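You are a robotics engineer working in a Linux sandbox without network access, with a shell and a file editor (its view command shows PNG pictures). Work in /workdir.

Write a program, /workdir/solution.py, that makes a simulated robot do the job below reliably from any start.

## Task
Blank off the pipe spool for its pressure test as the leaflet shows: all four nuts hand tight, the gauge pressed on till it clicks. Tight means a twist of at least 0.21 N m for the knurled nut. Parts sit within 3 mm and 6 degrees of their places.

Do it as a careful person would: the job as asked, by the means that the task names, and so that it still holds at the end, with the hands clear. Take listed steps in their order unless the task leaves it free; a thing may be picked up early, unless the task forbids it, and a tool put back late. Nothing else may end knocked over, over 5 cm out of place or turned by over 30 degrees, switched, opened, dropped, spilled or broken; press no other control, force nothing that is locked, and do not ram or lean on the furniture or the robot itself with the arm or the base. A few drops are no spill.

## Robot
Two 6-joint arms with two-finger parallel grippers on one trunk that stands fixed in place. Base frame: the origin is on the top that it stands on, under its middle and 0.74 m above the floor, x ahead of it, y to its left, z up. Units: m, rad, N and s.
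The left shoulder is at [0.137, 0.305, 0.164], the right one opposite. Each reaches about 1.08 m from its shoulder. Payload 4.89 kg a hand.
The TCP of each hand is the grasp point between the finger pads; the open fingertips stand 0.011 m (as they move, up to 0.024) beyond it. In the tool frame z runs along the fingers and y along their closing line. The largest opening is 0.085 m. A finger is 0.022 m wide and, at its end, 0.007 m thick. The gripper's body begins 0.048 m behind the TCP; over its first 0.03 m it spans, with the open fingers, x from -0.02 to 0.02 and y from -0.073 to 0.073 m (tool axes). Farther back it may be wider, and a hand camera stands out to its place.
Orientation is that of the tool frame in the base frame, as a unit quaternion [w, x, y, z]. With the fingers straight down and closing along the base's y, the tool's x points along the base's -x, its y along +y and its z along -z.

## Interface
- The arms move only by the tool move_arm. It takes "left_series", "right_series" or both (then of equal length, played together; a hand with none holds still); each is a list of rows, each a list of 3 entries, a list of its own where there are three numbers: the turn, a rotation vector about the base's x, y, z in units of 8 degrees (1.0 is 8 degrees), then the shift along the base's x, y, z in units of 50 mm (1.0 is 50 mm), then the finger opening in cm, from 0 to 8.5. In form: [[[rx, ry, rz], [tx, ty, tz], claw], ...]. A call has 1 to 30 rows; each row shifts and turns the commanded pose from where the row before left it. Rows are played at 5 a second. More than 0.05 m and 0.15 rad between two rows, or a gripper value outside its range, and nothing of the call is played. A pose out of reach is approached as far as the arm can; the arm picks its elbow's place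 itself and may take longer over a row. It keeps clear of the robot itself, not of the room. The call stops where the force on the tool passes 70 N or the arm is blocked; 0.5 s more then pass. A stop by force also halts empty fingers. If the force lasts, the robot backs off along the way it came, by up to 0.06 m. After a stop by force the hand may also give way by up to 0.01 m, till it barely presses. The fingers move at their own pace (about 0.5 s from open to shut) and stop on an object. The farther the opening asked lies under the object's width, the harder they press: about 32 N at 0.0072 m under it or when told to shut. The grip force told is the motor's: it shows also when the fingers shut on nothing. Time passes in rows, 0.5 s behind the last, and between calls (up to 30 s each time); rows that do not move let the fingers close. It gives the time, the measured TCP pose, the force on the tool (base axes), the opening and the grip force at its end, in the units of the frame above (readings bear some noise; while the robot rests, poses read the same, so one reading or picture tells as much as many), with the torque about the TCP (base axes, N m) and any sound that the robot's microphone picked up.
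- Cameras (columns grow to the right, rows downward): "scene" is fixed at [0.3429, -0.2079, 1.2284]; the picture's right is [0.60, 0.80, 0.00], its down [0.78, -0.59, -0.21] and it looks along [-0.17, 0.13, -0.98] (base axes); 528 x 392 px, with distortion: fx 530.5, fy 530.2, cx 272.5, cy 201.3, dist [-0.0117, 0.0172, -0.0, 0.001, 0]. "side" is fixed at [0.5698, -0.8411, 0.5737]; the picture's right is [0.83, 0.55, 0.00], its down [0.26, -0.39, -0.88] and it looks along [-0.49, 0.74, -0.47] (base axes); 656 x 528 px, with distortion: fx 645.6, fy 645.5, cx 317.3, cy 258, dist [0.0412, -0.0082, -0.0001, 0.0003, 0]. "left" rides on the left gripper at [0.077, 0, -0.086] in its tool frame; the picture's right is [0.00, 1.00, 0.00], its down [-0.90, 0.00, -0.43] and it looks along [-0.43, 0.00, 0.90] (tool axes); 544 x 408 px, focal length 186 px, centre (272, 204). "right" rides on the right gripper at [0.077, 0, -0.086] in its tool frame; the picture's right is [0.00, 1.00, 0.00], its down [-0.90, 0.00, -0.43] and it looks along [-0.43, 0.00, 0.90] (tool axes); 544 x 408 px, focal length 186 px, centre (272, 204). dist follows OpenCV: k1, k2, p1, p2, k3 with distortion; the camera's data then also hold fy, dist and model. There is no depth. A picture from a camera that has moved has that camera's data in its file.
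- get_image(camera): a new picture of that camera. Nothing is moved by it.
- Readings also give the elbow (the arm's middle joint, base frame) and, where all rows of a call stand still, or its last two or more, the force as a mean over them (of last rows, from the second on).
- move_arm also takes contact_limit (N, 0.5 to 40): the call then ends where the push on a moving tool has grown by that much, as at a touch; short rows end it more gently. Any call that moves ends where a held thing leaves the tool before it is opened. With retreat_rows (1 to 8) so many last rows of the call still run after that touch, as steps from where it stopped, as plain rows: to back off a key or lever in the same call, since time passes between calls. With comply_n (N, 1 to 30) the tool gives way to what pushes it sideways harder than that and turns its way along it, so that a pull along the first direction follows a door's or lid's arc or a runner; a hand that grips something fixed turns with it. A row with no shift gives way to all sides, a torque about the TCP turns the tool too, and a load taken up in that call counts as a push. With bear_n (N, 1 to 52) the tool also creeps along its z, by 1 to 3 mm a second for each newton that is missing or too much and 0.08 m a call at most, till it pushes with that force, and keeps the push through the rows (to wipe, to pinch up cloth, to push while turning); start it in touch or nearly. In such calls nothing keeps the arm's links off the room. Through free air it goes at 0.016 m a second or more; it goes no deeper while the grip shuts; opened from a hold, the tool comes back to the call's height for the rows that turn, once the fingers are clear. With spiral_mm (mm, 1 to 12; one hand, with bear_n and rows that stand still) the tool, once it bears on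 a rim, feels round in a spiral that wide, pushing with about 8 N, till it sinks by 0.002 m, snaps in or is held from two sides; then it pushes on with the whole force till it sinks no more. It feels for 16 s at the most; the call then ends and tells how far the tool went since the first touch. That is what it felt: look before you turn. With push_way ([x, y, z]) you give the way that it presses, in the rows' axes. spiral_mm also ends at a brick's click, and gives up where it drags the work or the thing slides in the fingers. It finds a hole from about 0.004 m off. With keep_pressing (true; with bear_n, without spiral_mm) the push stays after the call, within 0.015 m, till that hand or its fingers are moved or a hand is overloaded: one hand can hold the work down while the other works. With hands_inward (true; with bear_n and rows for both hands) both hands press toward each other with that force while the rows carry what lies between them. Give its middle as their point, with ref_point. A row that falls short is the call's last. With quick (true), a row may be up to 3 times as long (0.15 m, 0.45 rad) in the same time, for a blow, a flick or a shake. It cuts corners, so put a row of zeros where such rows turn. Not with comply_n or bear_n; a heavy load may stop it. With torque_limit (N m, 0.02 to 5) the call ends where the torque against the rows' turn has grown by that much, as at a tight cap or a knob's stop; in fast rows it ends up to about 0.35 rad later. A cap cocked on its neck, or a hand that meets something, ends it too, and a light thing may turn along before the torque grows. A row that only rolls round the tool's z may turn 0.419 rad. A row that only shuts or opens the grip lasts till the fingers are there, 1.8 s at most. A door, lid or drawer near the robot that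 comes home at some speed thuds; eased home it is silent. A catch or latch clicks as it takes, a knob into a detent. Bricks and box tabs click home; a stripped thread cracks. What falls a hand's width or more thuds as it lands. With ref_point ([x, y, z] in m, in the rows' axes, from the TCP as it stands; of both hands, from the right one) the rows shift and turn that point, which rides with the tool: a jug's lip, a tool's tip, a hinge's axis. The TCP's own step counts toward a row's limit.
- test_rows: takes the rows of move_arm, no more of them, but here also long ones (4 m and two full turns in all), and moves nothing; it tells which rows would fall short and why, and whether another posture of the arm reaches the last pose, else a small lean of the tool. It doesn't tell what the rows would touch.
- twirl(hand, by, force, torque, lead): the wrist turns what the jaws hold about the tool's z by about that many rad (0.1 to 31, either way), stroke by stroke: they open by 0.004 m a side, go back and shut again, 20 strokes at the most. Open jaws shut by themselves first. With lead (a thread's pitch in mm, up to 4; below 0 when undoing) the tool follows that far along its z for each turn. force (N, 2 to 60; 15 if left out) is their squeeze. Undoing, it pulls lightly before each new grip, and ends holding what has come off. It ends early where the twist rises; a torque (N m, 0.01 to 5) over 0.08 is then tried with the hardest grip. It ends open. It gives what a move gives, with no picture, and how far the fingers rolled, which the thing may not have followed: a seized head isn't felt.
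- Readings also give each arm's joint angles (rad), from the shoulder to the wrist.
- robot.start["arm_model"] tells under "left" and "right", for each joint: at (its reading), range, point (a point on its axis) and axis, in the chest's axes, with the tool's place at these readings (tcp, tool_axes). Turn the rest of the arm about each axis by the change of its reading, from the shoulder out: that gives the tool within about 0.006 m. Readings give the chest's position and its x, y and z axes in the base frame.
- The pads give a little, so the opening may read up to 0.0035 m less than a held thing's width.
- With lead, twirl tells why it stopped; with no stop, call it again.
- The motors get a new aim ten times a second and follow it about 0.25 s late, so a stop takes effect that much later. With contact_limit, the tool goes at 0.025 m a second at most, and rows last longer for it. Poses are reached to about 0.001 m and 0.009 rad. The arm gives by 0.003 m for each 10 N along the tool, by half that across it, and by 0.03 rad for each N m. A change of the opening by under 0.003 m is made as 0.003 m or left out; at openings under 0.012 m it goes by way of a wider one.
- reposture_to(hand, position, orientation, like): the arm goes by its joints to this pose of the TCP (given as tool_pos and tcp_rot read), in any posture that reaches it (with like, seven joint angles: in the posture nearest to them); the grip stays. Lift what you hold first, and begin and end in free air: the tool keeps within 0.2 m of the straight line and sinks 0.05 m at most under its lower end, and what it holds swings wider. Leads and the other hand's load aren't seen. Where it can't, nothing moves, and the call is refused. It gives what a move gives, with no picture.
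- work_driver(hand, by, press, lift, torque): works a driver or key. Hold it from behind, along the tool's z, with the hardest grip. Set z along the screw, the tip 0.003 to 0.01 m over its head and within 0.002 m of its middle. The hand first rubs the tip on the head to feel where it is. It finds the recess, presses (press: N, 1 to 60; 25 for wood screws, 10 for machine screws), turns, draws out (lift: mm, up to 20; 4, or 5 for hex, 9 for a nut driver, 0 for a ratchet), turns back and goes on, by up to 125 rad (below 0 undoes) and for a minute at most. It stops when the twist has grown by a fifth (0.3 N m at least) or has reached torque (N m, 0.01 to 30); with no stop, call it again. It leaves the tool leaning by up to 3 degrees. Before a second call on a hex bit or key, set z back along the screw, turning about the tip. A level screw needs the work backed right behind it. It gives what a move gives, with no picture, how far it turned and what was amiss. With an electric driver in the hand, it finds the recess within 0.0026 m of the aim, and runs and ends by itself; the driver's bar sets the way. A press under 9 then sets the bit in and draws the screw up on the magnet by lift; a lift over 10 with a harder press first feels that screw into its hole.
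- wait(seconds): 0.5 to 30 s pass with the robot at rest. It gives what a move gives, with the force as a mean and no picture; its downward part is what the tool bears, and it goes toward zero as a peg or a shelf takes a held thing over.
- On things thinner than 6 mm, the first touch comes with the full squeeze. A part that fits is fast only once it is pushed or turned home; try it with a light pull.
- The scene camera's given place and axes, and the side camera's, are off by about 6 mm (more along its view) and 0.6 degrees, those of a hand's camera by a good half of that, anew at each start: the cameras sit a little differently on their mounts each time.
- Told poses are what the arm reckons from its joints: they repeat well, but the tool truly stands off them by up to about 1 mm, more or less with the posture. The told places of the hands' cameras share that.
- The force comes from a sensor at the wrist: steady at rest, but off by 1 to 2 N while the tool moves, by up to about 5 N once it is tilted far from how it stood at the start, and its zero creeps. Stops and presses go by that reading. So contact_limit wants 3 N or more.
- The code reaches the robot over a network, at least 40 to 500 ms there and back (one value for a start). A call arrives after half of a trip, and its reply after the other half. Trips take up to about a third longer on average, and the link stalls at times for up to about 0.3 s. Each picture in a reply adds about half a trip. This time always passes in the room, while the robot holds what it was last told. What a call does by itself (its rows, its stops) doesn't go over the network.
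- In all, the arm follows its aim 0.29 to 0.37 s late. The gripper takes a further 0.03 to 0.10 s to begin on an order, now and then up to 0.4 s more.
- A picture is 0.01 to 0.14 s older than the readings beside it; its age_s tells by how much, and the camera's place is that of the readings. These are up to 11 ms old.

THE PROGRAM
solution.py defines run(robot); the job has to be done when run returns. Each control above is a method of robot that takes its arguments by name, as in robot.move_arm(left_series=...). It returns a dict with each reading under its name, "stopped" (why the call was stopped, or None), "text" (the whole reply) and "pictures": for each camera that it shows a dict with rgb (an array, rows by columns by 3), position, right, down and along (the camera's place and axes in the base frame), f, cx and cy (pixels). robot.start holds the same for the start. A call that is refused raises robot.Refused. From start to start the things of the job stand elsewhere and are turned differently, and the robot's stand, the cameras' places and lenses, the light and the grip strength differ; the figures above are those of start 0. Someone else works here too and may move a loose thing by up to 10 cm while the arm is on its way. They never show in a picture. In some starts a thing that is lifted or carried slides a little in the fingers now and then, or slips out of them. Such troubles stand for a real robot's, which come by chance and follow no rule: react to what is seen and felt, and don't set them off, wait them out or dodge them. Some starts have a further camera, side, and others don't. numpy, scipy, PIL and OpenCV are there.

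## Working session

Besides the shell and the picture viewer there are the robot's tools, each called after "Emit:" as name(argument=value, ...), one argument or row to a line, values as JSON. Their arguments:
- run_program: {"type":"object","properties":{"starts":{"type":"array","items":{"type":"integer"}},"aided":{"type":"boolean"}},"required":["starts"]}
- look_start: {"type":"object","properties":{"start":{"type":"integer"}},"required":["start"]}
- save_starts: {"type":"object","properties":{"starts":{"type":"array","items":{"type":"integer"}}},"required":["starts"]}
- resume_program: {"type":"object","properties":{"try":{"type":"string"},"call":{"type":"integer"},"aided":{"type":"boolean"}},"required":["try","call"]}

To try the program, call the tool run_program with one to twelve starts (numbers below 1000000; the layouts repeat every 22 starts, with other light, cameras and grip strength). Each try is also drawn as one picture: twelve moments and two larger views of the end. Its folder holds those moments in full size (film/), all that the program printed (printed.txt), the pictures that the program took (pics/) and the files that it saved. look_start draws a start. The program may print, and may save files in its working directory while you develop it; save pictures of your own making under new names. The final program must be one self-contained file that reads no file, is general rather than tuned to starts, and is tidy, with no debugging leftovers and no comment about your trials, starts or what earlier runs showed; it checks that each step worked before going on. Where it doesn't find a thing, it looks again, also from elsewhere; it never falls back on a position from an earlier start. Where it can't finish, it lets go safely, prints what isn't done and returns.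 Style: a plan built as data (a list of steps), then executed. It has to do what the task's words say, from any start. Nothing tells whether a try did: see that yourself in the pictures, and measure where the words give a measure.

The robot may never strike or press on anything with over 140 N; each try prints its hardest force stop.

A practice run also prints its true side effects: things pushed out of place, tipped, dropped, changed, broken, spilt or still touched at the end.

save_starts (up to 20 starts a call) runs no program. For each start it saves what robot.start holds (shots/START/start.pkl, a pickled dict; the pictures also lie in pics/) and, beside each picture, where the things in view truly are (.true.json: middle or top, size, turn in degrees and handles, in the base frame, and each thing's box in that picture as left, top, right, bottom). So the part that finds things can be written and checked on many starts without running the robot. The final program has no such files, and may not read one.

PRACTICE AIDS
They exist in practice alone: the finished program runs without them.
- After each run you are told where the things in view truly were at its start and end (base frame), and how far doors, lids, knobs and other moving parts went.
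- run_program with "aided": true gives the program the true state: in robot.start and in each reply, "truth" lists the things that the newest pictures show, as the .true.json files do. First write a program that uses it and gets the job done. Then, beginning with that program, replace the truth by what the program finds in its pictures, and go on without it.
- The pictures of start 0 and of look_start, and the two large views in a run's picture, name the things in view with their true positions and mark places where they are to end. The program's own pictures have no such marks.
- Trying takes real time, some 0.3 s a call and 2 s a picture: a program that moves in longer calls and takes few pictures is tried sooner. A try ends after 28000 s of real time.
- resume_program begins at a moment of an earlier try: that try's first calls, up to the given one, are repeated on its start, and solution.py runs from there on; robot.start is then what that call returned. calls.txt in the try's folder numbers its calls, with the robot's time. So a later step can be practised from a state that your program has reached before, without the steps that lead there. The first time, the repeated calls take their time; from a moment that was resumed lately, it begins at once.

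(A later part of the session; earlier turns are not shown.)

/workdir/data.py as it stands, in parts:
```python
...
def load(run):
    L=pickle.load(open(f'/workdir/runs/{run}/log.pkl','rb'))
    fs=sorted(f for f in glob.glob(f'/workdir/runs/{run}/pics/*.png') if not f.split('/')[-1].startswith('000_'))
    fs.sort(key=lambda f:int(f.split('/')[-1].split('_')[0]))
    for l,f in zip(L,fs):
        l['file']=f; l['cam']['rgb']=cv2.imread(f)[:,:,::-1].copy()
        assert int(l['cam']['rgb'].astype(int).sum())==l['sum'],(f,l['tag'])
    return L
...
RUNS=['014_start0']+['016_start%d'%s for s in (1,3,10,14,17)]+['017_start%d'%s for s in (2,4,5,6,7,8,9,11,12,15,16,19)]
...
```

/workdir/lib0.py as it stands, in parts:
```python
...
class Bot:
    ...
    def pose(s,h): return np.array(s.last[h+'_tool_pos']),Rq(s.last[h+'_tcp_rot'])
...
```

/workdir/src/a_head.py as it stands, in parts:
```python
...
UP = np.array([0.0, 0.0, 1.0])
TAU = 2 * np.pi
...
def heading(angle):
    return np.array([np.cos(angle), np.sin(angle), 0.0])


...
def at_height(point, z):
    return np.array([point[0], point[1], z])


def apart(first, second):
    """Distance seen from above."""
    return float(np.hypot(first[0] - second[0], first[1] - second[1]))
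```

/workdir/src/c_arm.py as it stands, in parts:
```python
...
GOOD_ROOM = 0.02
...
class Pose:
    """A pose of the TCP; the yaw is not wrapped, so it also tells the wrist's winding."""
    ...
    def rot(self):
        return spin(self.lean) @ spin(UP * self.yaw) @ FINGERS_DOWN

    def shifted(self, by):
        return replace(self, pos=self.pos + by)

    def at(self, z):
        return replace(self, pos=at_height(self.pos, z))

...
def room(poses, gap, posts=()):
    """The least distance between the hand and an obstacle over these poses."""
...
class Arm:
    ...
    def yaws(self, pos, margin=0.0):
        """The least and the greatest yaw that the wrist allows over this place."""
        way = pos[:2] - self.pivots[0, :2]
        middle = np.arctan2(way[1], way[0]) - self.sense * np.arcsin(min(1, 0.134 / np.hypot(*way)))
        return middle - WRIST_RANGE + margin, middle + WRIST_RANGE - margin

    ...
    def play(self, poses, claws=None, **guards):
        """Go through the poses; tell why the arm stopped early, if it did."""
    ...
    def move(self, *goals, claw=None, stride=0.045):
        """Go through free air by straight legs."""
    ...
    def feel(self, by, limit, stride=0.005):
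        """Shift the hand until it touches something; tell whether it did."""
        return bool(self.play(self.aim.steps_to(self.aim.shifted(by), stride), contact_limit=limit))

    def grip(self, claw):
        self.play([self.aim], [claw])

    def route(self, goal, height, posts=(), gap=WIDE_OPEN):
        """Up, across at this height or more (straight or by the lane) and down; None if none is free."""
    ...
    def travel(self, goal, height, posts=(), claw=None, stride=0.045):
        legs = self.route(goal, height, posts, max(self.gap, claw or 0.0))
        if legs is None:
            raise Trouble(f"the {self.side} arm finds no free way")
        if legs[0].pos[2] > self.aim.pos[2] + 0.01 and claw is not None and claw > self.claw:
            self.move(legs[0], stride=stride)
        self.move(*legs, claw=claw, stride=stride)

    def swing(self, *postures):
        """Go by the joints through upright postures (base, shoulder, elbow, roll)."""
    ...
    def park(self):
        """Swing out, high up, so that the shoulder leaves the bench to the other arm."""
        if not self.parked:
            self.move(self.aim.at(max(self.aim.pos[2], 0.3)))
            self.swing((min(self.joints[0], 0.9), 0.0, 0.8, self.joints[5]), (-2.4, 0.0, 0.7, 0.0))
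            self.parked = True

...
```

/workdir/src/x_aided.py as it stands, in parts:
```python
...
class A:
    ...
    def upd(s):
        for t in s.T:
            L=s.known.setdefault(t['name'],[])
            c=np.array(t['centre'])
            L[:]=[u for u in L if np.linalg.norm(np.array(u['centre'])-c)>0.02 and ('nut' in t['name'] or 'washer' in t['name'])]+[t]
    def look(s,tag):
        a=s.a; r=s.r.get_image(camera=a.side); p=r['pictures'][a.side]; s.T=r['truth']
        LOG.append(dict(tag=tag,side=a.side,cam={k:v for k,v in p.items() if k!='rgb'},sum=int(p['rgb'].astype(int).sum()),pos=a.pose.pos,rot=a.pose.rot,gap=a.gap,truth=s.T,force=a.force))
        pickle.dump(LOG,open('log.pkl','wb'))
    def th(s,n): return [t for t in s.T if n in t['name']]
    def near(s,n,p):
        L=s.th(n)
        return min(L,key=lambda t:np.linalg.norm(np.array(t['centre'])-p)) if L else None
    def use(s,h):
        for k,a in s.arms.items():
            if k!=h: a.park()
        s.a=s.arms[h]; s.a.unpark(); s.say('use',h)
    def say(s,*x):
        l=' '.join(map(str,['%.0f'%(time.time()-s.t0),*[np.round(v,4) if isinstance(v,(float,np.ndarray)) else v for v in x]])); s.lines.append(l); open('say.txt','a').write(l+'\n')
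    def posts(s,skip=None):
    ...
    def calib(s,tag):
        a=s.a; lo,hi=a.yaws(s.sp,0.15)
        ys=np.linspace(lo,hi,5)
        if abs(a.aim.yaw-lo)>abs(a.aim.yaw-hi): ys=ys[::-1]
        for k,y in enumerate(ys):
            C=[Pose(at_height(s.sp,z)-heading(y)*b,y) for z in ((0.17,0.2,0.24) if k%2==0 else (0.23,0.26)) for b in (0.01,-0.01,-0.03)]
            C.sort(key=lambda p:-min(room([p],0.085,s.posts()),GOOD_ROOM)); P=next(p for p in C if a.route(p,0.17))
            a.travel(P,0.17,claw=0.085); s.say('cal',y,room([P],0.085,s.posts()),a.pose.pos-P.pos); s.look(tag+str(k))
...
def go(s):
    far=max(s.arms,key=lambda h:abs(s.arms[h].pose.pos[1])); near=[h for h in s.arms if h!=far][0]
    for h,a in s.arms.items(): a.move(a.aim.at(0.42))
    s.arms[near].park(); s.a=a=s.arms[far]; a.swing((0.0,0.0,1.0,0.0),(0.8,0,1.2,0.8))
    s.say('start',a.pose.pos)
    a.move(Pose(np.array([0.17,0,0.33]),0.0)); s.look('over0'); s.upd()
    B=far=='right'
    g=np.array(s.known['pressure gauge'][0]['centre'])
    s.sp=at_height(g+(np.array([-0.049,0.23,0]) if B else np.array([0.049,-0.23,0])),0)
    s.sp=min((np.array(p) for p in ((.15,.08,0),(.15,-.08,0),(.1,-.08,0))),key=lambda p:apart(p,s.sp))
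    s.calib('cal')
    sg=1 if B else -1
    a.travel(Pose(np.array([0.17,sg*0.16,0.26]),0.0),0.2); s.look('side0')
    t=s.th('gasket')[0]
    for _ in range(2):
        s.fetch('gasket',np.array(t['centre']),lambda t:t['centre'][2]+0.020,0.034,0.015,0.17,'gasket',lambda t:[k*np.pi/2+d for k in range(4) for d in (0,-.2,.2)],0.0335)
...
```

View /workdir/v/a.png

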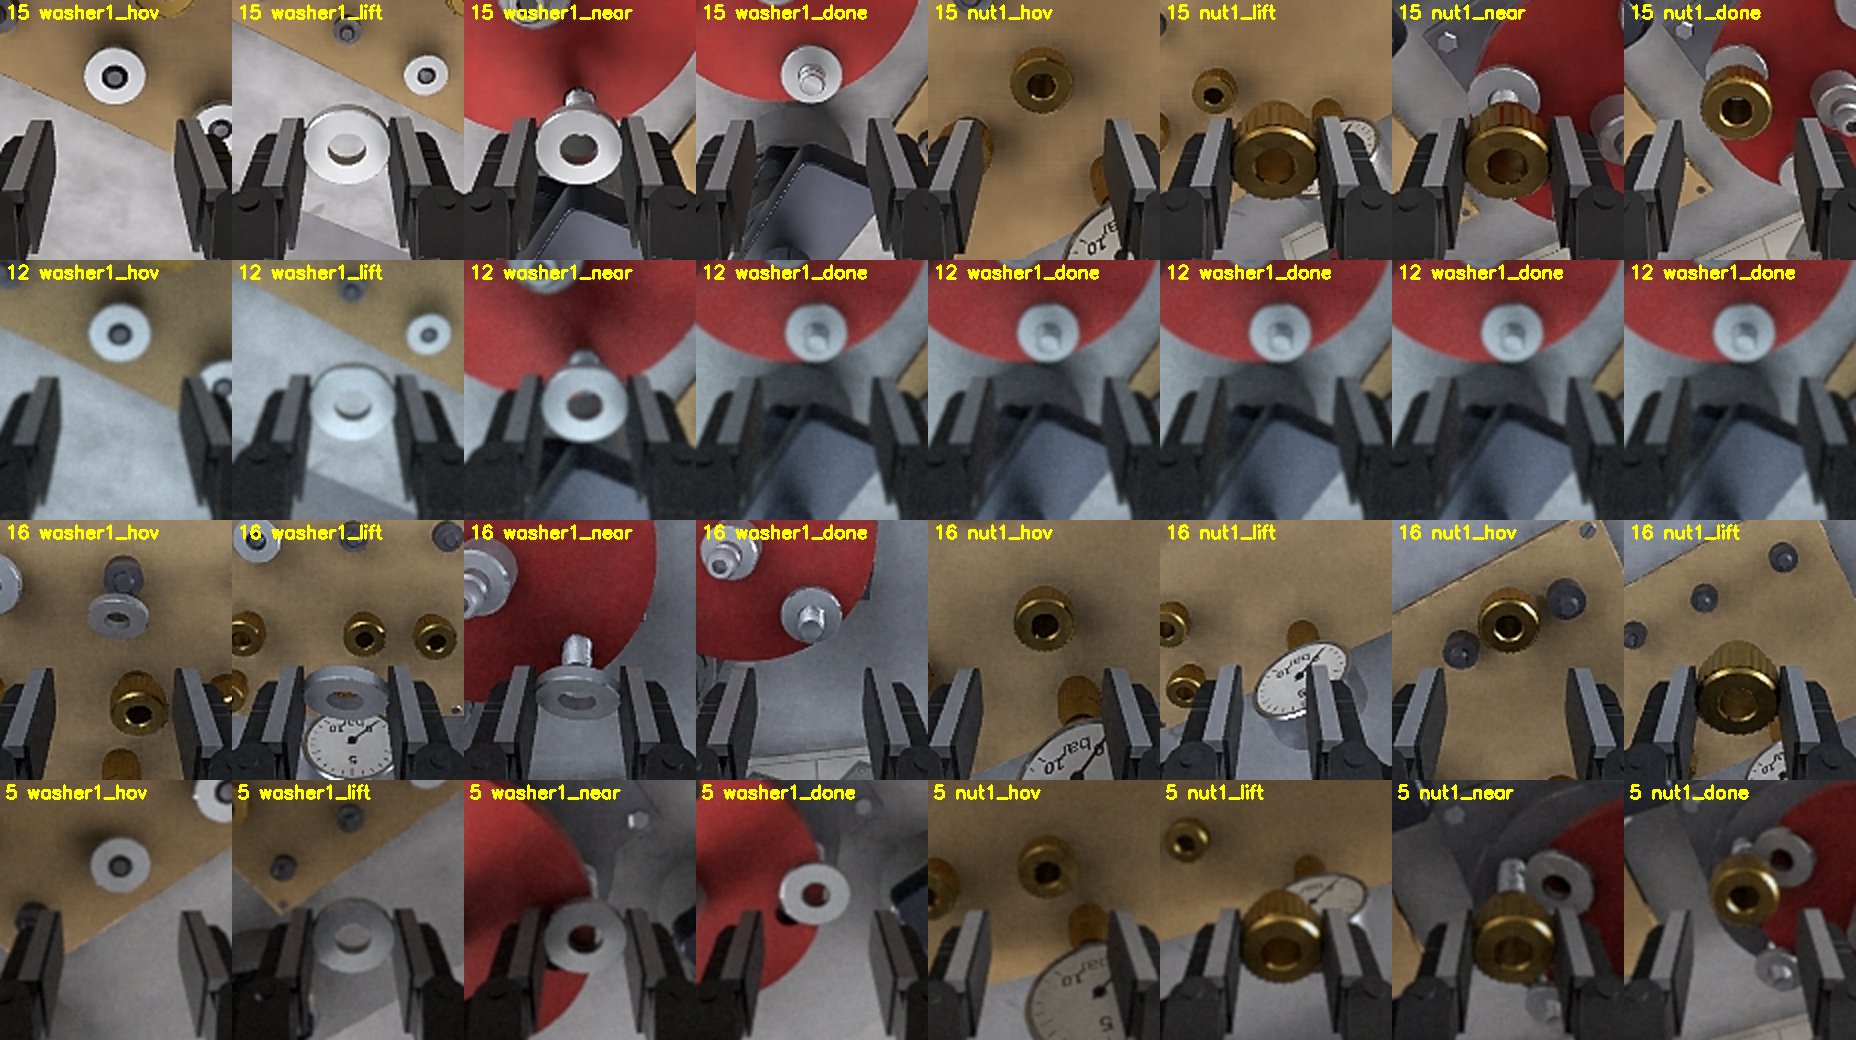

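View /workdir/v/b.png

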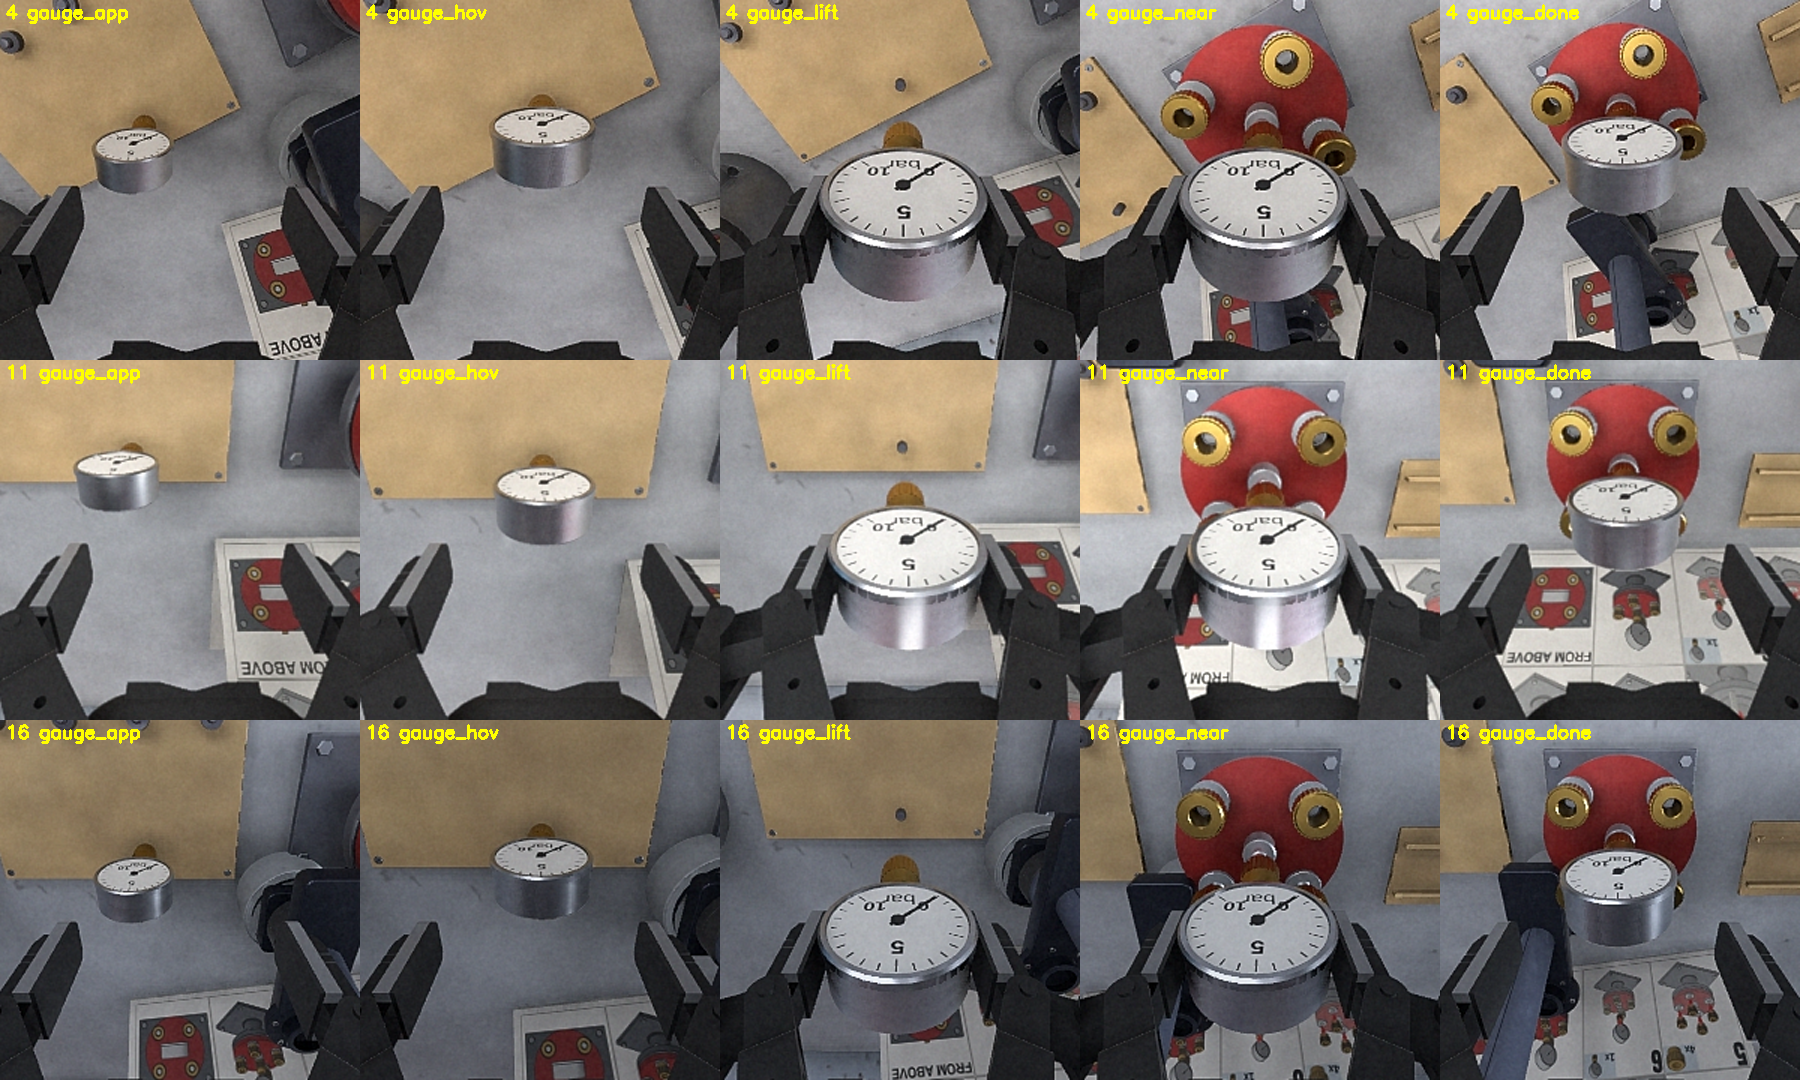

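```bash
cd /workdir && python - <<'EOF'
import pickle,glob
from data import RUNS
for r in RUNS:
    L=pickle.load(open(f'runs/{r}/log.pkl','rb')); last={}
    for l in L:
        for t in l['truth']:
            if 'gauge' in t['name'] and not l['tag'].startswith('gauge'):
                k=(tuple(t['centre']),t['yaw'],t['tilt'])
                if last and k!=last['k']: print(r,last['tag'],last['k'],'->',l['tag'],k)
                last=dict(k=k,tag=l['tag'])
for s in range(22):
    d=pickle.load(open(f'shots/{s}/start.pkl','rb'))['pictures']
    print(s,[(d[h]['f'],d[h]['cx'],d[h]['cy'],'dist' in d[h]) for h in ('left','right')][0],end='; ')
EOF
echo; grep -h "grip" runs/017_start4/say.txt | cut -c1-120
cat > src/x_drop.py <<'EOF'
def go(s):
    rng=np.random.default_rng(int(abs(s.arms['left'].pose.pos.sum())*1e5))
    far=max(s.arms,key=lambda h:abs(s.arms[h].pose.pos[1])); near=[h for h in s.arms if h!=far][0]
    for h,a in s.arms.items(): a.move(a.aim.at(0.42))
    s.arms[near].park(); s.a=a=s.arms[far]; a.swing((0.0,0.0,1.0,0.0),(0.8,0,1.2,0.8))
    a.move(Pose(np.array([0.17,0,0.33]),0.0)); s.look('over0'); s.upd()
    B=far=='right'; sg=1 if B else -1
    g=np.array(s.known['pressure gauge'][0]['centre'])
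    s.sp=at_height(g+(np.array([-0.049,0.23,0]) if B else np.array([0.049,-0.23,0])),0)
    s.sp=min((np.array(p) for p in ((.15,.08,0),(.15,-.08,0),(.1,-.08,0))),key=lambda p:apart(p,s.sp))
    s.calib('cal')
    def drop(n,t,z,op,cl,tag,yf=None,off=0.0):
        a=s.a; c=np.array(t['centre']); lo,hi=a.yaws(c,0.1)
        ys=np.arange(lo,hi,0.13) if yf is None else [y+k*TAU for y in yf for k in (-2,-1,0,1,2) if lo<y+k*TAU<hi]
        C=[Pose(at_height(c,z)+q*off*heading(y+np.pi/2),y) for y in ys for q in ((1,-1) if off else (1,))]
        C.sort(key=lambda p:-(min(room([p,p.shifted(UP*.04),p.shifted(UP*.08)],op,s.posts(c)),GOOD_ROOM)-0.001*abs(p.yaw-a.aim.yaw)))
        P=next(p for p in C if a.route(p,0.2,(),op))
        a.travel(P.shifted(UP*(0.06 if 'gauge' in n else 0.03)),0.2,claw=op); a.feel(P.pos-a.aim.pos,6); a.grip(cl)
        a.move(a.aim.shifted(UP*0.03))
        lean=P.rot[:,1]*rng.uniform(-.25,.25)
        G=Pose(P.pos+UP*rng.uniform(0.05,0.1)+np.array([0,-np.sign(c[1])*0.02,0]),P.yaw,lean)
        a.move(G); a.play([G.shifted(UP*0.02),G.shifted(UP*0.04)],[op,op]); a.play([a.aim]*4)
        old=[u['centre'] for u in s.th(n) if u is not t]
        a.travel(Pose(np.array([0.17,np.sign(c[1])*0.17,0.26]),P.yaw if rng.random()<0.5 else 0.0),0.24,claw=0.085); s.look(tag+'_sur')
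        new=[u for u in s.th(n) if all(apart(u['centre'],o)>0.003 for o in old)]
        if not new: s.say('gone',tag); return
        u=new[0]; e=np.array(u['centre']); s.say('dropped',tag,c,'->',e,'tilt',u['tilt'],u['yaw'],'moved',round(apart(c,e),3))
        lo,hi=a.yaws(e,0.2)
        for k,zz in enumerate((0.19,0.12 if 'gauge' not in n else 0.17)):
            C=[Pose(at_height(e+(0.05*heading(y+1.57) if k==0 else 0),zz),y) for y in np.arange(lo,hi,0.3)]
            C.sort(key=lambda p:-(min(room([p],0.06,s.posts()),GOOD_ROOM)-0.001*abs(p.yaw-a.aim.yaw)))
            Q=next((p for p in C[:6] if a.route(p,0.19)),None)
            if Q: a.travel(Q,0.19,claw=0.06); s.look(tag+('_app','_hov')[k])
    def survey(y):
        s.a.travel(Pose(np.array([0.17,y,0.26]),s.a.aim.yaw),0.24,claw=0.085); s.look('sur')
    def safe(f,*x):
        try: f(*x)
        except (Trouble,StopIteration) as e: s.say('skip',repr(e))
    survey(sg*0.16); safe(drop,'gasket',s.th('gasket')[0],0.038,0.034,0.015,'gasket',[k*np.pi/2+d for k in range(4) for d in (0,-.2,.2)],0.0335)
    survey(sg*0.16); safe(drop,'cover',s.th('cover')[0],0.038,0.05,0.0,'cover')
    s.use(near); s.a.move(Pose(np.array([0.17,0,0.33]),0.0)); s.look('over1'); s.calib('calb')
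    survey(-sg*0.17); W=[t['centre'] for t in s.th('washer') if t['centre'][2]>0.019]; N=[t['centre'] for t in s.th('nut')]
    for n,L in (('washer',W[:3]),('nut',N)):
        for k,c in enumerate(L):
            survey(-sg*0.17); t=s.near(n,c)
            if apart(t['centre'],c)<0.004: safe(drop,n,t,0.040,0.042,0.022,n+str(k))
    survey(-sg*0.17); t=s.th('gauge')[0]
    if t['tilt']<3: safe(drop,'gauge',t,0.085,0.085,0.0,'gauge',[np.radians(t['yaw'])+d for d in (-np.pi/2,np.pi/2)])
EOF
cat src/a_head.py src/c_arm.py src/x_aided.py src/x_drop.py > solution.py
```

```text
014_start0 nut3_done ((0.051, 0.15, 0.059), 90.0, 0) -> end ((0.101, -0.079, 0.165), 88.0, 0)
017_start2 nut3_done ((0.101, 0.15, 0.059), 90.0, 0) -> end ((0.15, -0.08, 0.165), 90.0, 0)
017_start4 nut1_app ((0.101, 0.15, 0.059), 90.0, 0) -> nut1_hov ((0.1, 0.154, 0.06), 81.0, 5)
017_start4 nut1_hov ((0.1, 0.154, 0.06), 81.0, 5) -> nut1_grip ((0.096, 0.151, 0.06), 67.0, 6)
017_start4 nut1_grip ((0.096, 0.151, 0.06), 67.0, 6) -> nut1_lift ((0.101, 0.149, 0.059), 61.0, 0)
017_start4 nut3_done ((0.101, 0.149, 0.059), 61.0, 0) -> end ((0.15, -0.08, 0.165), 61.0, 0)
017_start5 nut3_done ((0.199, -0.15, 0.059), -90.0, 0) -> end ((-0.334, -0.095, -0.726), 111.0, 90)
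017_start6 nut3_done ((0.101, 0.15, 0.059), 90.0, 0) -> end ((0.15, -0.08, 0.165), 90.0, 0)
017_start7 nut3_done ((0.051, 0.15, 0.059), 90.0, 0) -> end ((0.1, -0.08, 0.165), 90.0, 0)
017_start8 nut3_done ((0.199, -0.15, 0.059), -90.0, 0) -> end ((0.15, 0.08, 0.165), -90.0, 0)
017_start9 nut3_done ((0.199, -0.15, 0.059), -90.0, 0) -> end ((0.151, 0.08, 0.165), -90.0, 0)
017_start11 nut3_done ((0.199, -0.15, 0.059), -90.0, 0) -> end ((0.15, 0.08, 0.165), -90.0, 0)
017_start15 nut3_done ((0.199, -0.15, 0.059), -90.0, 0) -> end ((0.15, 0.08, 0.165), -90.0, 0)
017_start16 nut3_done ((0.051, 0.15, 0.059), 90.0, 0) -> end ((0.101, -0.08, 0.165), 91.0, 0)
0 (186.1, 272.0, 204.0, False); 1 (186.1, 272.0, 204.0, False); 2 (186.1, 272.0, 204.0, False); 3 (186.1, 272.0, 204.0, False); 4 (186.1, 272.0, 204.0, False); 5 (186.1, 272.0, 204.0, False); 6 (186.1, 272.0, 204.0, False); 7 (186.1, 272.0, 204.0, False); 8 (186.1, 272.0, 204.0, False); 9 (186.1, 272.0, 204.0, False); 10 (186.1, 272.0, 204.0, False); 11 (186.1, 272.0, 204.0, False); 12 (186.1, 272.0, 204.0, False); 13 (186.1, 272.0, 204.0, False); 14 (186.1, 272.0, 204.0, False); 15 (186.1, 272.0, 204.0, False); 16 (186.1, 272.0, 204.0, False); 17 (186.1, 272.0, 204.0, False); 18 (186.1, 272.0, 204.0, False); 19 (186.1, 272.0, 204.0, False); 20 (186.1, 272.0, 204.0, False); 21 (186.1, 272.0, 204.0, False); 
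55 grip gasket [ 0.089 -0.293  0.018] 0 yaw -1.3708 room 0.0173 hit False gap 0.0205 [-0.8  0.2  0.5] [-0.0009  0.      
67 grip gasket [ 0.1   -0.269  0.015] 10 yaw -1.3708 room 0.0233 hit True gap 0.0208 [-0.2  0.8  2.8] [-0.0003 -0.0005  
96 grip cover [ 0.238 -0.358  0.023] 0 yaw -0.1396 room 0.0135 hit False gap 0.0239 [ 0.3  0.9 -0.1] [ 0.     -0.0002  0
180 grip washer0 [0.227 0.087 0.021] 0 yaw -0.7109 room 0.021 hit False gap 0.0291 [-0.1 -0.4  0.6] [0.0001 0.0001 0.   
213 grip washer1 [0.227 0.149 0.021] 0 yaw -0.6525 room 0.0261 hit False gap 0.0295 [0.1 0.  0.6] [ 0.0004  0.0002 -0.00
250 grip washer2 [0.197 0.208 0.011] 0 yaw -0.2 room 0.0138 hit False gap 0.0291 [ 0.5 -0.3  0.2] [ 0.0003  0.0003 -0.00
281 grip washer3 [0.227 0.273 0.021] 0 yaw -0.1747 room 0.0217 hit False gap 0.0291 [-0.3 -0.3  0.9] [ 0.0001  0.0004 -0
330 grip nut0 [0.159 0.15  0.02 ] 0 yaw 2.7052 room 0.0064 hit False gap 0.0291 [-0.1 -0.4  0.3] [0.0006 0.0001 0.0002]
363 grip nut1 [0.107 0.108 0.02 ] 0 yaw 2.6366 room -0.0113 hit False gap 0.0301 [ 0.4 -1.1  0.6] [0.0001 0.0002 0.0002]
396 grip nut2 [0.107 0.237 0.02 ] 0 yaw 4.0046 room 0.0185 hit False gap 0.0291 [-0.3 -0.7  0.6] [-0.0002  0.0002  0.000
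422 grip nut3 [0.18  0.269 0.02 ] 0 yaw 3.5257 room 0.0443 hit False gap 0.0295 [ 0.3 -0.2  0.3] [ 0.0005  0.0001 -0.000
445 grip gauge [0.101 0.149 0.059] 0 yaw 2.6354 room 0.0595 hit False gap 0.0629 [ 0.8 -1.   0.5] [ 0.0005 -0.0001  0.00
```

Emit:
run_program(
  starts=[22,23,24,25,27,29,31,33,35,36,40,42],
  aided=true,
)

```text
start 22: the program ran to its end; ended at 339 s after 244 calls; force stops 0; side effects: none; picture: runs/018_start22/film.png
truly, at the start (base frame, m): fibre gasket middle [0.035, -0.29, 0.018], turned 90.0 degrees; test cover middle [0.206, -0.312, 0.023], turned 111.0 degrees; thick washer middle [0.177, 0.087, 0.021], turned 90.0 degrees; thick washer middle [0.177, 0.149, 0.021], turned 90.0 degrees; thick washer middle [0.177, 0.211, 0.021], turned 90.0 degrees; thick washer middle [0.177, 0.273, 0.021], turned 90.0 degrees; knurled nut middle [0.124, 0.093, 0.02], turned 81.0 degrees; knurled nut middle [0.102, 0.162, 0.02], turned 101.0 degrees; knurled nut middle [0.061, 0.232, 0.02], turned 86.0 degrees; knurled nut middle [0.124, 0.217, 0.02], turned 63.0 degrees; pressure gauge middle [0.051, 0.15, 0.059], turned 90.0 degrees
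truly, at the end (base frame, m): 
FAIL TypeError("'NoneType' object is not subscriptable")

start 23: the program ran to its end; ended at 423 s after 305 calls; force stops 0; side effects: none; picture: runs/018_start23/film.png
truly, at the start (base frame, m): fibre gasket middle [0.215, 0.29, 0.018], turned -90.0 degrees; test cover middle [0.044, 0.244, 0.023], turned -63.0 degrees; thick washer middle [0.073, -0.087, 0.021], turned -90.0 degrees; thick washer middle [0.073, -0.148, 0.021], turned -92.0 degrees; thick washer middle [0.073, -0.211, 0.021], turned -90.0 degrees; thick washer middle [0.073, -0.273, 0.021], turned -90.0 degrees; knurled nut middle [0.139, -0.092, 0.02], turned -90.0 degrees; knurled nut middle [0.148, -0.141, 0.02], turned -101.0 degrees; knurled nut middle [0.135, -0.211, 0.02], turned -69.0 degrees; knurled nut middle [0.137, -0.267, 0.02], turned -100.0 degrees; pressure gauge middle [0.199, -0.15, 0.059], turned -90.0 degrees; leaflet middle [0.424, -0.036, 0.133], turned -101.0 degrees
truly, at the end (base frame, m): fibre gasket middle [0.213, 0.255, 0.018], turned -85.0 degrees; test cover middle [0.053, 0.297, 0.023], turned -62.0 degrees; thick washer middle [0.088, -0.084, 0.019], turned -62.0 degrees; thick washer middle [0.105, -0.128, 0.011], turned -82.0 degrees; thick washer middle [0.09, -0.192, 0.011], turned -112.0 degrees; thick washer middle [0.073, -0.273, 0.021], turned -90.0 degrees; knurled nut middle [0.164, -0.089, 0.023], turned -88.0 degrees; knurled nut middle [0.176, -0.163, 0.02], turned -160.0 degrees; knurled nut middle [0.204, -0.2, 0.02], turned -139.0 degrees; knurled nut middle [0.16, -0.402, 0.012], turned 132.0 degrees; pressure gauge middle [0.247, -0.135, 0.018], turned -98.0 degrees; leaflet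 middle [0.442, -0.033, 0.133], turned -97.0 degrees

start 24: the program ran to its end; ended at 359 s after 307 calls; force stops 0; side effects: none; picture: runs/018_start24/film.png
truly, at the start (base frame, m): fibre gasket middle [0.089, -0.286, 0.018], turned 90.0 degrees; test cover middle [0.255, -0.262, 0.023], turned 118.0 degrees; thick washer middle [0.227, 0.087, 0.021], turned 90.0 degrees; thick washer middle [0.227, 0.149, 0.021], turned 90.0 degrees; thick washer middle [0.186, 0.218, 0.011], turned 111.0 degrees; thick washer middle [0.227, 0.273, 0.021], turned 90.0 degrees; knurled nut middle [0.147, 0.102, 0.02], turned 89.0 degrees; knurled nut middle [0.161, 0.165, 0.02], turned 90.0 degrees; knurled nut middle [0.127, 0.223, 0.02], turned 89.0 degrees; knurled nut middle [0.15, 0.271, 0.02], turned 86.0 degrees; pressure gauge middle [0.101, 0.15, 0.059], turned 90.0 degrees
truly, at the end (base frame, m): fibre gasket middle [0.09, -0.254, 0.018], turned 93.0 degrees; test cover middle [0.255, -0.242, 0.023], turned 118.0 degrees; thick washer middle [0.241, 0.039, 0.003], turned 16.0 degrees; thick washer middle [0.211, 0.14, 0.023], turned 152.0 degrees; thick washer middle [0.186, 0.218, 0.011], turned 110.0 degrees; thick washer middle [0.222, 0.252, 0.016], turned 94.0 degrees; knurled nut middle [0.082, 0.06, 0.02], turned 138.0 degrees; knurled nut middle [0.118, 0.117, 0.023], turned 103.0 degrees; knurled nut middle [0.177, 0.234, 0.024], turned 128.0 degrees; knurled nut middle [0.056, 0.29, 0.016], turned 47.0 degrees; pressure gauge middle [0.071, 0.163, 0.023], turned 119.0 degrees; leaflet middle [-0.192, -0.017, 0.133], turned 83.0 degrees

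start 25: the program ran to its end; ended at 365 s after 254 calls; force stops 0; side effects: none; picture: runs/018_start25/film.png
truly, at the start (base frame, m): fibre gasket middle [0.085, -0.29, 0.018], turned 90.0 degrees; test cover middle [0.281, -0.211, 0.023], turned 83.0 degrees; thick washer middle [0.227, 0.087, 0.021], turned 90.0 degrees; thick washer middle [0.205, 0.152, 0.016], turned 90.0 degrees; thick washer middle [0.227, 0.211, 0.021], turned 90.0 degrees; thick washer middle [0.2, 0.27, 0.011], turned 97.0 degrees; knurled nut middle [0.154, 0.095, 0.02], turned 101.0 degrees; knurled nut middle [0.151, 0.163, 0.02], turned 95.0 degrees; knurled nut middle [0.113, 0.255, 0.02], turned 72.0 degrees; knurled nut middle [0.164, 0.221, 0.02], turned 95.0 degrees; pressure gauge middle [0.101, 0.15, 0.059], turned 90.0 degrees
truly, at the end (base frame, m): fibre gasket middle [-0.028, -0.263, 0.002], turned 92.0 degrees; test cover middle [0.272, -0.192, 0.023], turned 81.0 degrees; thick washer middle [0.227, 0.088, 0.021], turned 80.0 degrees; thick washer middle [0.205, 0.152, 0.016], turned 90.0 degrees; thick washer middle [0.228, 0.189, 0.016], turned 87.0 degrees; thick washer middle [0.2, 0.27, 0.011], turned 97.0 degrees; knurled nut middle [0.121, 0.048, 0.018], turned 142.0 degrees; knurled nut middle [0.141, 0.198, 0.022], turned -80.0 degrees; knurled nut middle [0.114, 0.239, 0.02], turned 77.0 degrees; knurled nut middle [0.112, 0.209, 0.02], turned 99.0 degrees; pressure gauge middle [0.026, 0.195, 0.014], turned -180.0 degrees; leaflet middle [-0.194, -0.141, 0.133], turned 79.0 degrees

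start 27: the program ran to its end; ended at 381 s after 343 calls; force stops 0; side effects: none; picture: runs/018_start27/film.png
truly, at the start (base frame, m): fibre gasket middle [0.219, 0.296, 0.018], turned -91.0 degrees; test cover middle [0.024, 0.289, 0.023], turned -95.0 degrees; thick washer middle [0.073, -0.087, 0.021], turned -90.0 degrees; thick washer middle [0.073, -0.149, 0.021], turned -90.0 degrees; thick washer middle [0.073, -0.211, 0.021], turned -90.0 degrees; thick washer middle [0.073, -0.273, 0.021], turned -90.0 degrees; knurled nut middle [0.132, -0.094, 0.02], turned -88.0 degrees; knurled nut middle [0.153, -0.161, 0.02], turned -85.0 degrees; knurled nut middle [0.147, -0.223, 0.02], turned -78.0 degrees; knurled nut middle [0.133, -0.273, 0.02], turned -90.0 degrees; pressure gauge middle [0.199, -0.15, 0.059], turned -90.0 degrees; leaflet middle [0.419, 0.118, 0.133], turned -87.0 degrees
truly, at the end (base frame, m): fibre gasket middle [0.214, 0.26, 0.018], turned -80.0 degrees; test cover middle [0.027, 0.255, 0.023], turned -88.0 degrees; thick washer middle [0.041, -0.001, 0.003], turned -41.0 degrees; thick washer middle [0.084, -0.127, 0.011], turned 135.0 degrees; thick washer middle [0.079, -0.189, 0.016], turned -92.0 degrees; thick washer middle [0.073, -0.273, 0.021], turned -90.0 degrees; knurled nut middle [0.101, -0.089, 0.023], turned -96.0 degrees; knurled nut middle [0.105, -0.137, 0.023], turned -89.0 degrees; knurled nut middle [0.175, -0.124, 0.02], turned 50.0 degrees; knurled nut middle [0.133, -0.253, 0.02], turned -87.0 degrees; pressure gauge middle [0.348, -0.075, 0.014], turned 28.0 degrees; leaflet middle [0.458, 0.153, 0.133], turned -76.0 degrees

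start 29: the program ran to its end; ended at 459 s after 347 calls; force stops 0; side effects: none; picture: runs/018_start29/film.png
truly, at the start (base frame, m): fibre gasket middle [0.035, -0.297, 0.018], turned 93.0 degrees; test cover middle [0.205, -0.217, 0.023], turned 104.0 degrees; thick washer middle [0.177, 0.087, 0.021], turned 90.0 degrees; thick washer middle [0.177, 0.149, 0.021], turned 90.0 degrees; thick washer middle [0.152, 0.211, 0.011], turned 88.0 degrees; thick washer middle [0.177, 0.273, 0.021], turned 90.0 degrees; knurled nut middle [0.106, 0.103, 0.02], turned 91.0 degrees; knurled nut middle [0.127, 0.162, 0.02], turned 79.0 degrees; knurled nut middle [0.057, 0.228, 0.02], turned 90.0 degrees; knurled nut middle [0.129, 0.259, 0.02], turned 88.0 degrees; pressure gauge middle [0.051, 0.15, 0.059], turned 90.0 degrees
truly, at the end (base frame, m): fibre gasket middle [0.011, -0.248, 0.012], turned 95.0 degrees; test cover middle [0.221, -0.19, 0.028], turned 105.0 degrees; thick washer middle [0.169, 0.068, 0.016], turned -34.0 degrees; thick washer middle [0.202, 0.112, 0.011], turned 11.0 degrees; thick washer middle [0.152, 0.211, 0.011], turned 88.0 degrees; thick washer middle [0.185, 0.25, 0.011], turned 91.0 degrees; knurled nut middle [0.045, 0.067, 0.02], turned 130.0 degrees; knurled nut middle [0.175, 0.181, 0.02], turned -165.0 degrees; knurled nut middle [-0.009, 0.17, 0.012], turned 146.0 degrees; knurled nut middle [0.114, 0.374, 0.015], turned -124.0 degrees; pressure gauge middle [0.06, 0.129, 0.059], turned 91.0 degrees; leaflet middle [-0.18, -0.051, 0.133], turned 92.0 degrees

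start 31: the program ran to its end; ended at 326 s after 308 calls; force stops 0; side effects: none; picture: runs/018_start31/film.png
truly, at the start (base frame, m): fibre gasket middle [0.214, 0.278, 0.018], turned -93.0 degrees; test cover middle [0.036, 0.236, 0.023], turned -62.0 degrees; thick washer middle [0.073, -0.087, 0.021], turned -90.0 degrees; thick washer middle [0.073, -0.149, 0.021], turned -90.0 degrees; thick washer middle [0.073, -0.211, 0.021], turned -90.0 degrees; thick washer middle [0.073, -0.273, 0.021], turned -90.0 degrees; knurled nut middle [0.136, -0.09, 0.02], turned -91.0 degrees; knurled nut middle [0.131, -0.146, 0.02], turned -107.0 degrees; knurled nut middle [0.126, -0.222, 0.02], turned -93.0 degrees; knurled nut middle [0.175, -0.23, 0.02], turned -104.0 degrees; pressure gauge middle [0.199, -0.15, 0.059], turned -90.0 degrees; leaflet middle [0.372, -0.058, 0.133], turned -89.0 degrees
truly, at the end (base frame, m): fibre gasket middle [0.218, 0.246, 0.018], turned -93.0 degrees; test cover middle [-0.007, 0.169, 0.023], turned -62.0 degrees; thick washer middle [0.094, -0.051, 0.009], turned -88.0 degrees; thick washer middle [0.076, -0.127, 0.016], turned -79.0 degrees; thick washer middle [0.071, -0.185, 0.011], turned -78.0 degrees; thick washer middle [0.073, -0.273, 0.021], turned -90.0 degrees; knurled nut middle [0.098, -0.024, 0.015], turned 115.0 degrees; knurled nut middle [0.148, -0.202, 0.023], turned 72.0 degrees; knurled nut middle [0.148, -0.272, 0.02], turned 166.0 degrees; knurled nut middle [0.181, -0.277, 0.02], turned 97.0 degrees; pressure gauge middle [0.222, -0.121, 0.024], turned -107.0 degrees; leaflet middle [0.399, -0.055, 0.133], turned -84.0 degrees

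start 33: the program ran to its end; ended at 420 s after 308 calls; force stops 0; side effects: none; picture: runs/018_start33/film.png
truly, at the start (base frame, m): fibre gasket middle [0.218, 0.289, 0.018], turned -85.0 degrees; test cover middle [0.051, 0.218, 0.023], turned -81.0 degrees; thick washer middle [0.073, -0.087, 0.021], turned -90.0 degrees; thick washer middle [0.073, -0.149, 0.021], turned -90.0 degrees; thick washer middle [0.073, -0.211, 0.021], turned -90.0 degrees; thick washer middle [0.073, -0.273, 0.021], turned -90.0 degrees; knurled nut middle [0.126, -0.091, 0.02], turned -84.0 degrees; knurled nut middle [0.128, -0.164, 0.02], turned -94.0 degrees; knurled nut middle [0.164, -0.222, 0.02], turned -67.0 degrees; knurled nut middle [0.133, -0.273, 0.02], turned -90.0 degrees; pressure gauge middle [0.199, -0.15, 0.059], turned -90.0 degrees; leaflet middle [0.395, 0.149, 0.133], turned -89.0 degrees
truly, at the end (base frame, m): fibre gasket middle [0.216, 0.263, 0.018], turned -86.0 degrees; test cover middle [0.04, 0.199, 0.028], turned -78.0 degrees; thick washer middle [0.099, -0.073, 0.011], turned 172.0 degrees; thick washer middle [0.105, -0.111, 0.011], turned -42.0 degrees; thick washer middle [0.031, -0.198, 0.007], turned -78.0 degrees; thick washer middle [0.071, -0.273, 0.021], turned -90.0 degrees; knurled nut middle [0.125, -0.069, 0.023], turned -66.0 degrees; knurled nut middle [0.13, -0.143, 0.02], turned -99.0 degrees; knurled nut middle [0.106, -0.207, 0.02], turned -108.0 degrees; knurled nut middle [0.096, -0.261, 0.027], turned -57.0 degrees; pressure gauge middle [0.115, -0.098, 0.038], turned -51.0 degrees; leaflet middle [0.395, 0.149, 0.133], turned -89.0 degrees

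start 35: the program ran to its end; ended at 306 s after 293 calls; force stops 0; side effects: none; picture: runs/018_start35/film.png
truly, at the start (base frame, m): fibre gasket middle [0.22, 0.293, 0.018], turned -92.0 degrees; test cover middle [0.001, 0.221, 0.023], turned -108.0 degrees; thick washer middle [0.073, -0.087, 0.021], turned -90.0 degrees; thick washer middle [0.073, -0.149, 0.021], turned -90.0 degrees; thick washer middle [0.074, -0.212, 0.021], turned -87.0 degrees; thick washer middle [0.073, -0.273, 0.021], turned -90.0 degrees; knurled nut middle [0.13, -0.089, 0.02], turned -95.0 degrees; knurled nut middle [0.141, -0.164, 0.02], turned -95.0 degrees; knurled nut middle [0.186, -0.242, 0.02], turned -73.0 degrees; knurled nut middle [0.133, -0.24, 0.02], turned -88.0 degrees; pressure gauge middle [0.199, -0.15, 0.059], turned -90.0 degrees; leaflet middle [0.432, 0.193, 0.133], turned -93.0 degrees
truly, at the end (base frame, m): fibre gasket middle [0.23, 0.261, 0.018], turned -90.0 degrees; test cover middle [-0.001, 0.209, 0.023], turned -108.0 degrees; thick washer middle [0.076, -0.047, 0.008], turned -129.0 degrees; thick washer middle [0.074, -0.135, 0.02], turned -63.0 degrees; thick washer middle [0.069, -0.177, 0.011], turned 91.0 degrees; thick washer middle [0.073, -0.273, 0.021], turned -90.0 degrees; knurled nut middle [0.183, -0.068, 0.02], turned -67.0 degrees; knurled nut middle [0.089, -0.122, 0.026], turned -137.0 degrees; knurled nut middle [0.149, -0.265, 0.02], turned -49.0 degrees; knurled nut middle [0.098, -0.159, 0.02], turned 152.0 degrees; pressure gauge middle [0.223, -0.032, 0.019], turned 82.0 degrees; leaflet middle [0.432, 0.193, 0.133], turned -93.0 degrees

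start 36: the program ran to its end; ended at 330 s after 278 calls; force stops 0; side effects: spool washer1 on the floor; picture: runs/018_start36/film.png
truly, at the start (base frame, m): fibre gasket middle [0.085, -0.29, 0.018], turned 90.0 degrees; test cover middle [0.279, -0.276, 0.023], turned 71.0 degrees; thick washer middle [0.206, 0.092, 0.016], turned 80.0 degrees; thick washer middle [0.227, 0.149, 0.021], turned 90.0 degrees; thick washer middle [0.227, 0.211, 0.021], turned 90.0 degrees; thick washer middle [0.206, 0.267, 0.016], turned 103.0 degrees; knurled nut middle [0.147, 0.101, 0.02], turned 96.0 degrees; knurled nut middle [0.18, 0.165, 0.02], turned 94.0 degrees; knurled nut middle [0.116, 0.255, 0.02], turned 74.0 degrees; knurled nut middle [0.169, 0.215, 0.02], turned 98.0 degrees; pressure gauge middle [0.101, 0.15, 0.059], turned 90.0 degrees
truly, at the end (base frame, m): fibre gasket middle [0.114, -0.251, 0.012], turned 87.0 degrees; test cover middle [0.268, -0.255, 0.023], turned 72.0 degrees; thick washer middle [0.207, 0.093, 0.016], turned 77.0 degrees; thick washer middle [1.89, -2.684, -0.725], turned 118.0 degrees; thick washer middle [0.216, 0.175, 0.011], turned 72.0 degrees; thick washer middle [0.206, 0.267, 0.016], turned 103.0 degrees; knurled nut middle [0.192, 0.062, 0.02], turned 49.0 degrees; knurled nut middle [0.173, 0.154, 0.024], turned 67.0 degrees; knurled nut middle [0.036, 0.207, 0.012], turned 128.0 degrees; knurled nut middle [0.202, 0.217, 0.024], turned 123.0 degrees; pressure gauge middle [0.163, 0.179, 0.035], turned 72.0 degrees; leaflet middle [-0.186, -0.067, 0.133], turned 98.0 degrees

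start 40: the program ran to its end; ended at 373 s after 308 calls; force stops 0; side effects: none; picture: runs/018_start40/film.png
truly, at the start (base frame, m): fibre gasket middle [0.213, 0.294, 0.018], turned -95.0 degrees; test cover middle [0.018, 0.282, 0.023], turned -105.0 degrees; thick washer middle [0.073, -0.087, 0.021], turned -90.0 degrees; thick washer middle [0.073, -0.149, 0.021], turned -90.0 degrees; thick washer middle [0.073, -0.211, 0.021], turned -90.0 degrees; thick washer middle [0.073, -0.273, 0.021], turned -90.0 degrees; knurled nut middle [0.127, -0.092, 0.02], turned -104.0 degrees; knurled nut middle [0.126, -0.15, 0.02], turned -89.0 degrees; knurled nut middle [0.135, -0.216, 0.02], turned -96.0 degrees; knurled nut middle [0.172, -0.267, 0.02], turned -89.0 degrees; pressure gauge middle [0.199, -0.15, 0.059], turned -90.0 degrees; leaflet middle [0.453, 0.087, 0.133], turned -96.0 degrees
truly, at the end (base frame, m): fibre gasket middle [0.223, 0.276, 0.018], turned -94.0 degrees; test cover middle [0.028, 0.226, 0.023], turned -110.0 degrees; thick washer middle [0.08, -0.055, 0.011], turned 31.0 degrees; thick washer middle [0.066, -0.119, 0.011], turned -91.0 degrees; thick washer middle [0.058, -0.186, 0.011], turned -54.0 degrees; thick washer middle [0.073, -0.273, 0.021], turned -90.0 degrees; knurled nut middle [0.161, -0.133, 0.02], turned -179.0 degrees; knurled nut middle [0.059, -0.114, 0.025], turned -118.0 degrees; knurled nut middle [0.088, -0.185, 0.02], turned -124.0 degrees; knurled nut middle [0.171, -0.248, 0.02], turned -82.0 degrees; pressure gauge middle [0.138, -0.147, 0.041], turned 36.0 degrees; leaflet middle [0.453, 0.087, 0.133], turned -96.0 degrees

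start 42: the program ran to its end; ended at 310 s after 308 calls; force stops 0; side effects: none; picture: runs/018_start42/film.png
truly, at the start (base frame, m): fibre gasket middle [0.215, 0.293, 0.018], turned -97.0 degrees; test cover middle [0.028, 0.191, 0.023], turned -73.0 degrees; thick washer middle [0.073, -0.087, 0.021], turned -90.0 degrees; thick washer middle [0.073, -0.149, 0.021], turned -90.0 degrees; thick washer middle [0.073, -0.211, 0.021], turned -90.0 degrees; thick washer middle [0.073, -0.273, 0.021], turned -90.0 degrees; knurled nut middle [0.127, -0.097, 0.02], turned -87.0 degrees; knurled nut middle [0.147, -0.146, 0.02], turned -93.0 degrees; knurled nut middle [0.19, -0.229, 0.02], turned -72.0 degrees; knurled nut middle [0.122, -0.243, 0.02], turned -87.0 degrees; pressure gauge middle [0.199, -0.15, 0.059], turned -90.0 degrees; leaflet middle [0.43, 0.178, 0.133], turned -85.0 degrees
truly, at the end (base frame, m): fibre gasket middle [0.198, 0.275, 0.015], turned -99.0 degrees; test cover middle [0.025, 0.187, 0.028], turned -81.0 degrees; thick washer middle [0.074, -0.087, 0.021], turned 80.0 degrees; thick washer middle [0.1, -0.118, 0.011], turned -27.0 degrees; thick washer middle [0.07, -0.189, 0.016], turned -95.0 degrees; thick washer middle [0.073, -0.274, 0.021], turned -90.0 degrees; knurled nut middle [0.19, -0.032, 0.012], turned -21.0 degrees; knurled nut middle [0.344, -0.048, 0.015], turned -140.0 degrees; knurled nut middle [0.207, -0.246, 0.023], turned -133.0 degrees; knurled nut middle [0.011, -0.149, 0.015], turned 79.0 degrees; pressure gauge middle [0.143, -0.124, 0.024], turned -106.0 degrees; leaflet middle [0.43, 0.178, 0.133], turned -85.0 degrees
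```

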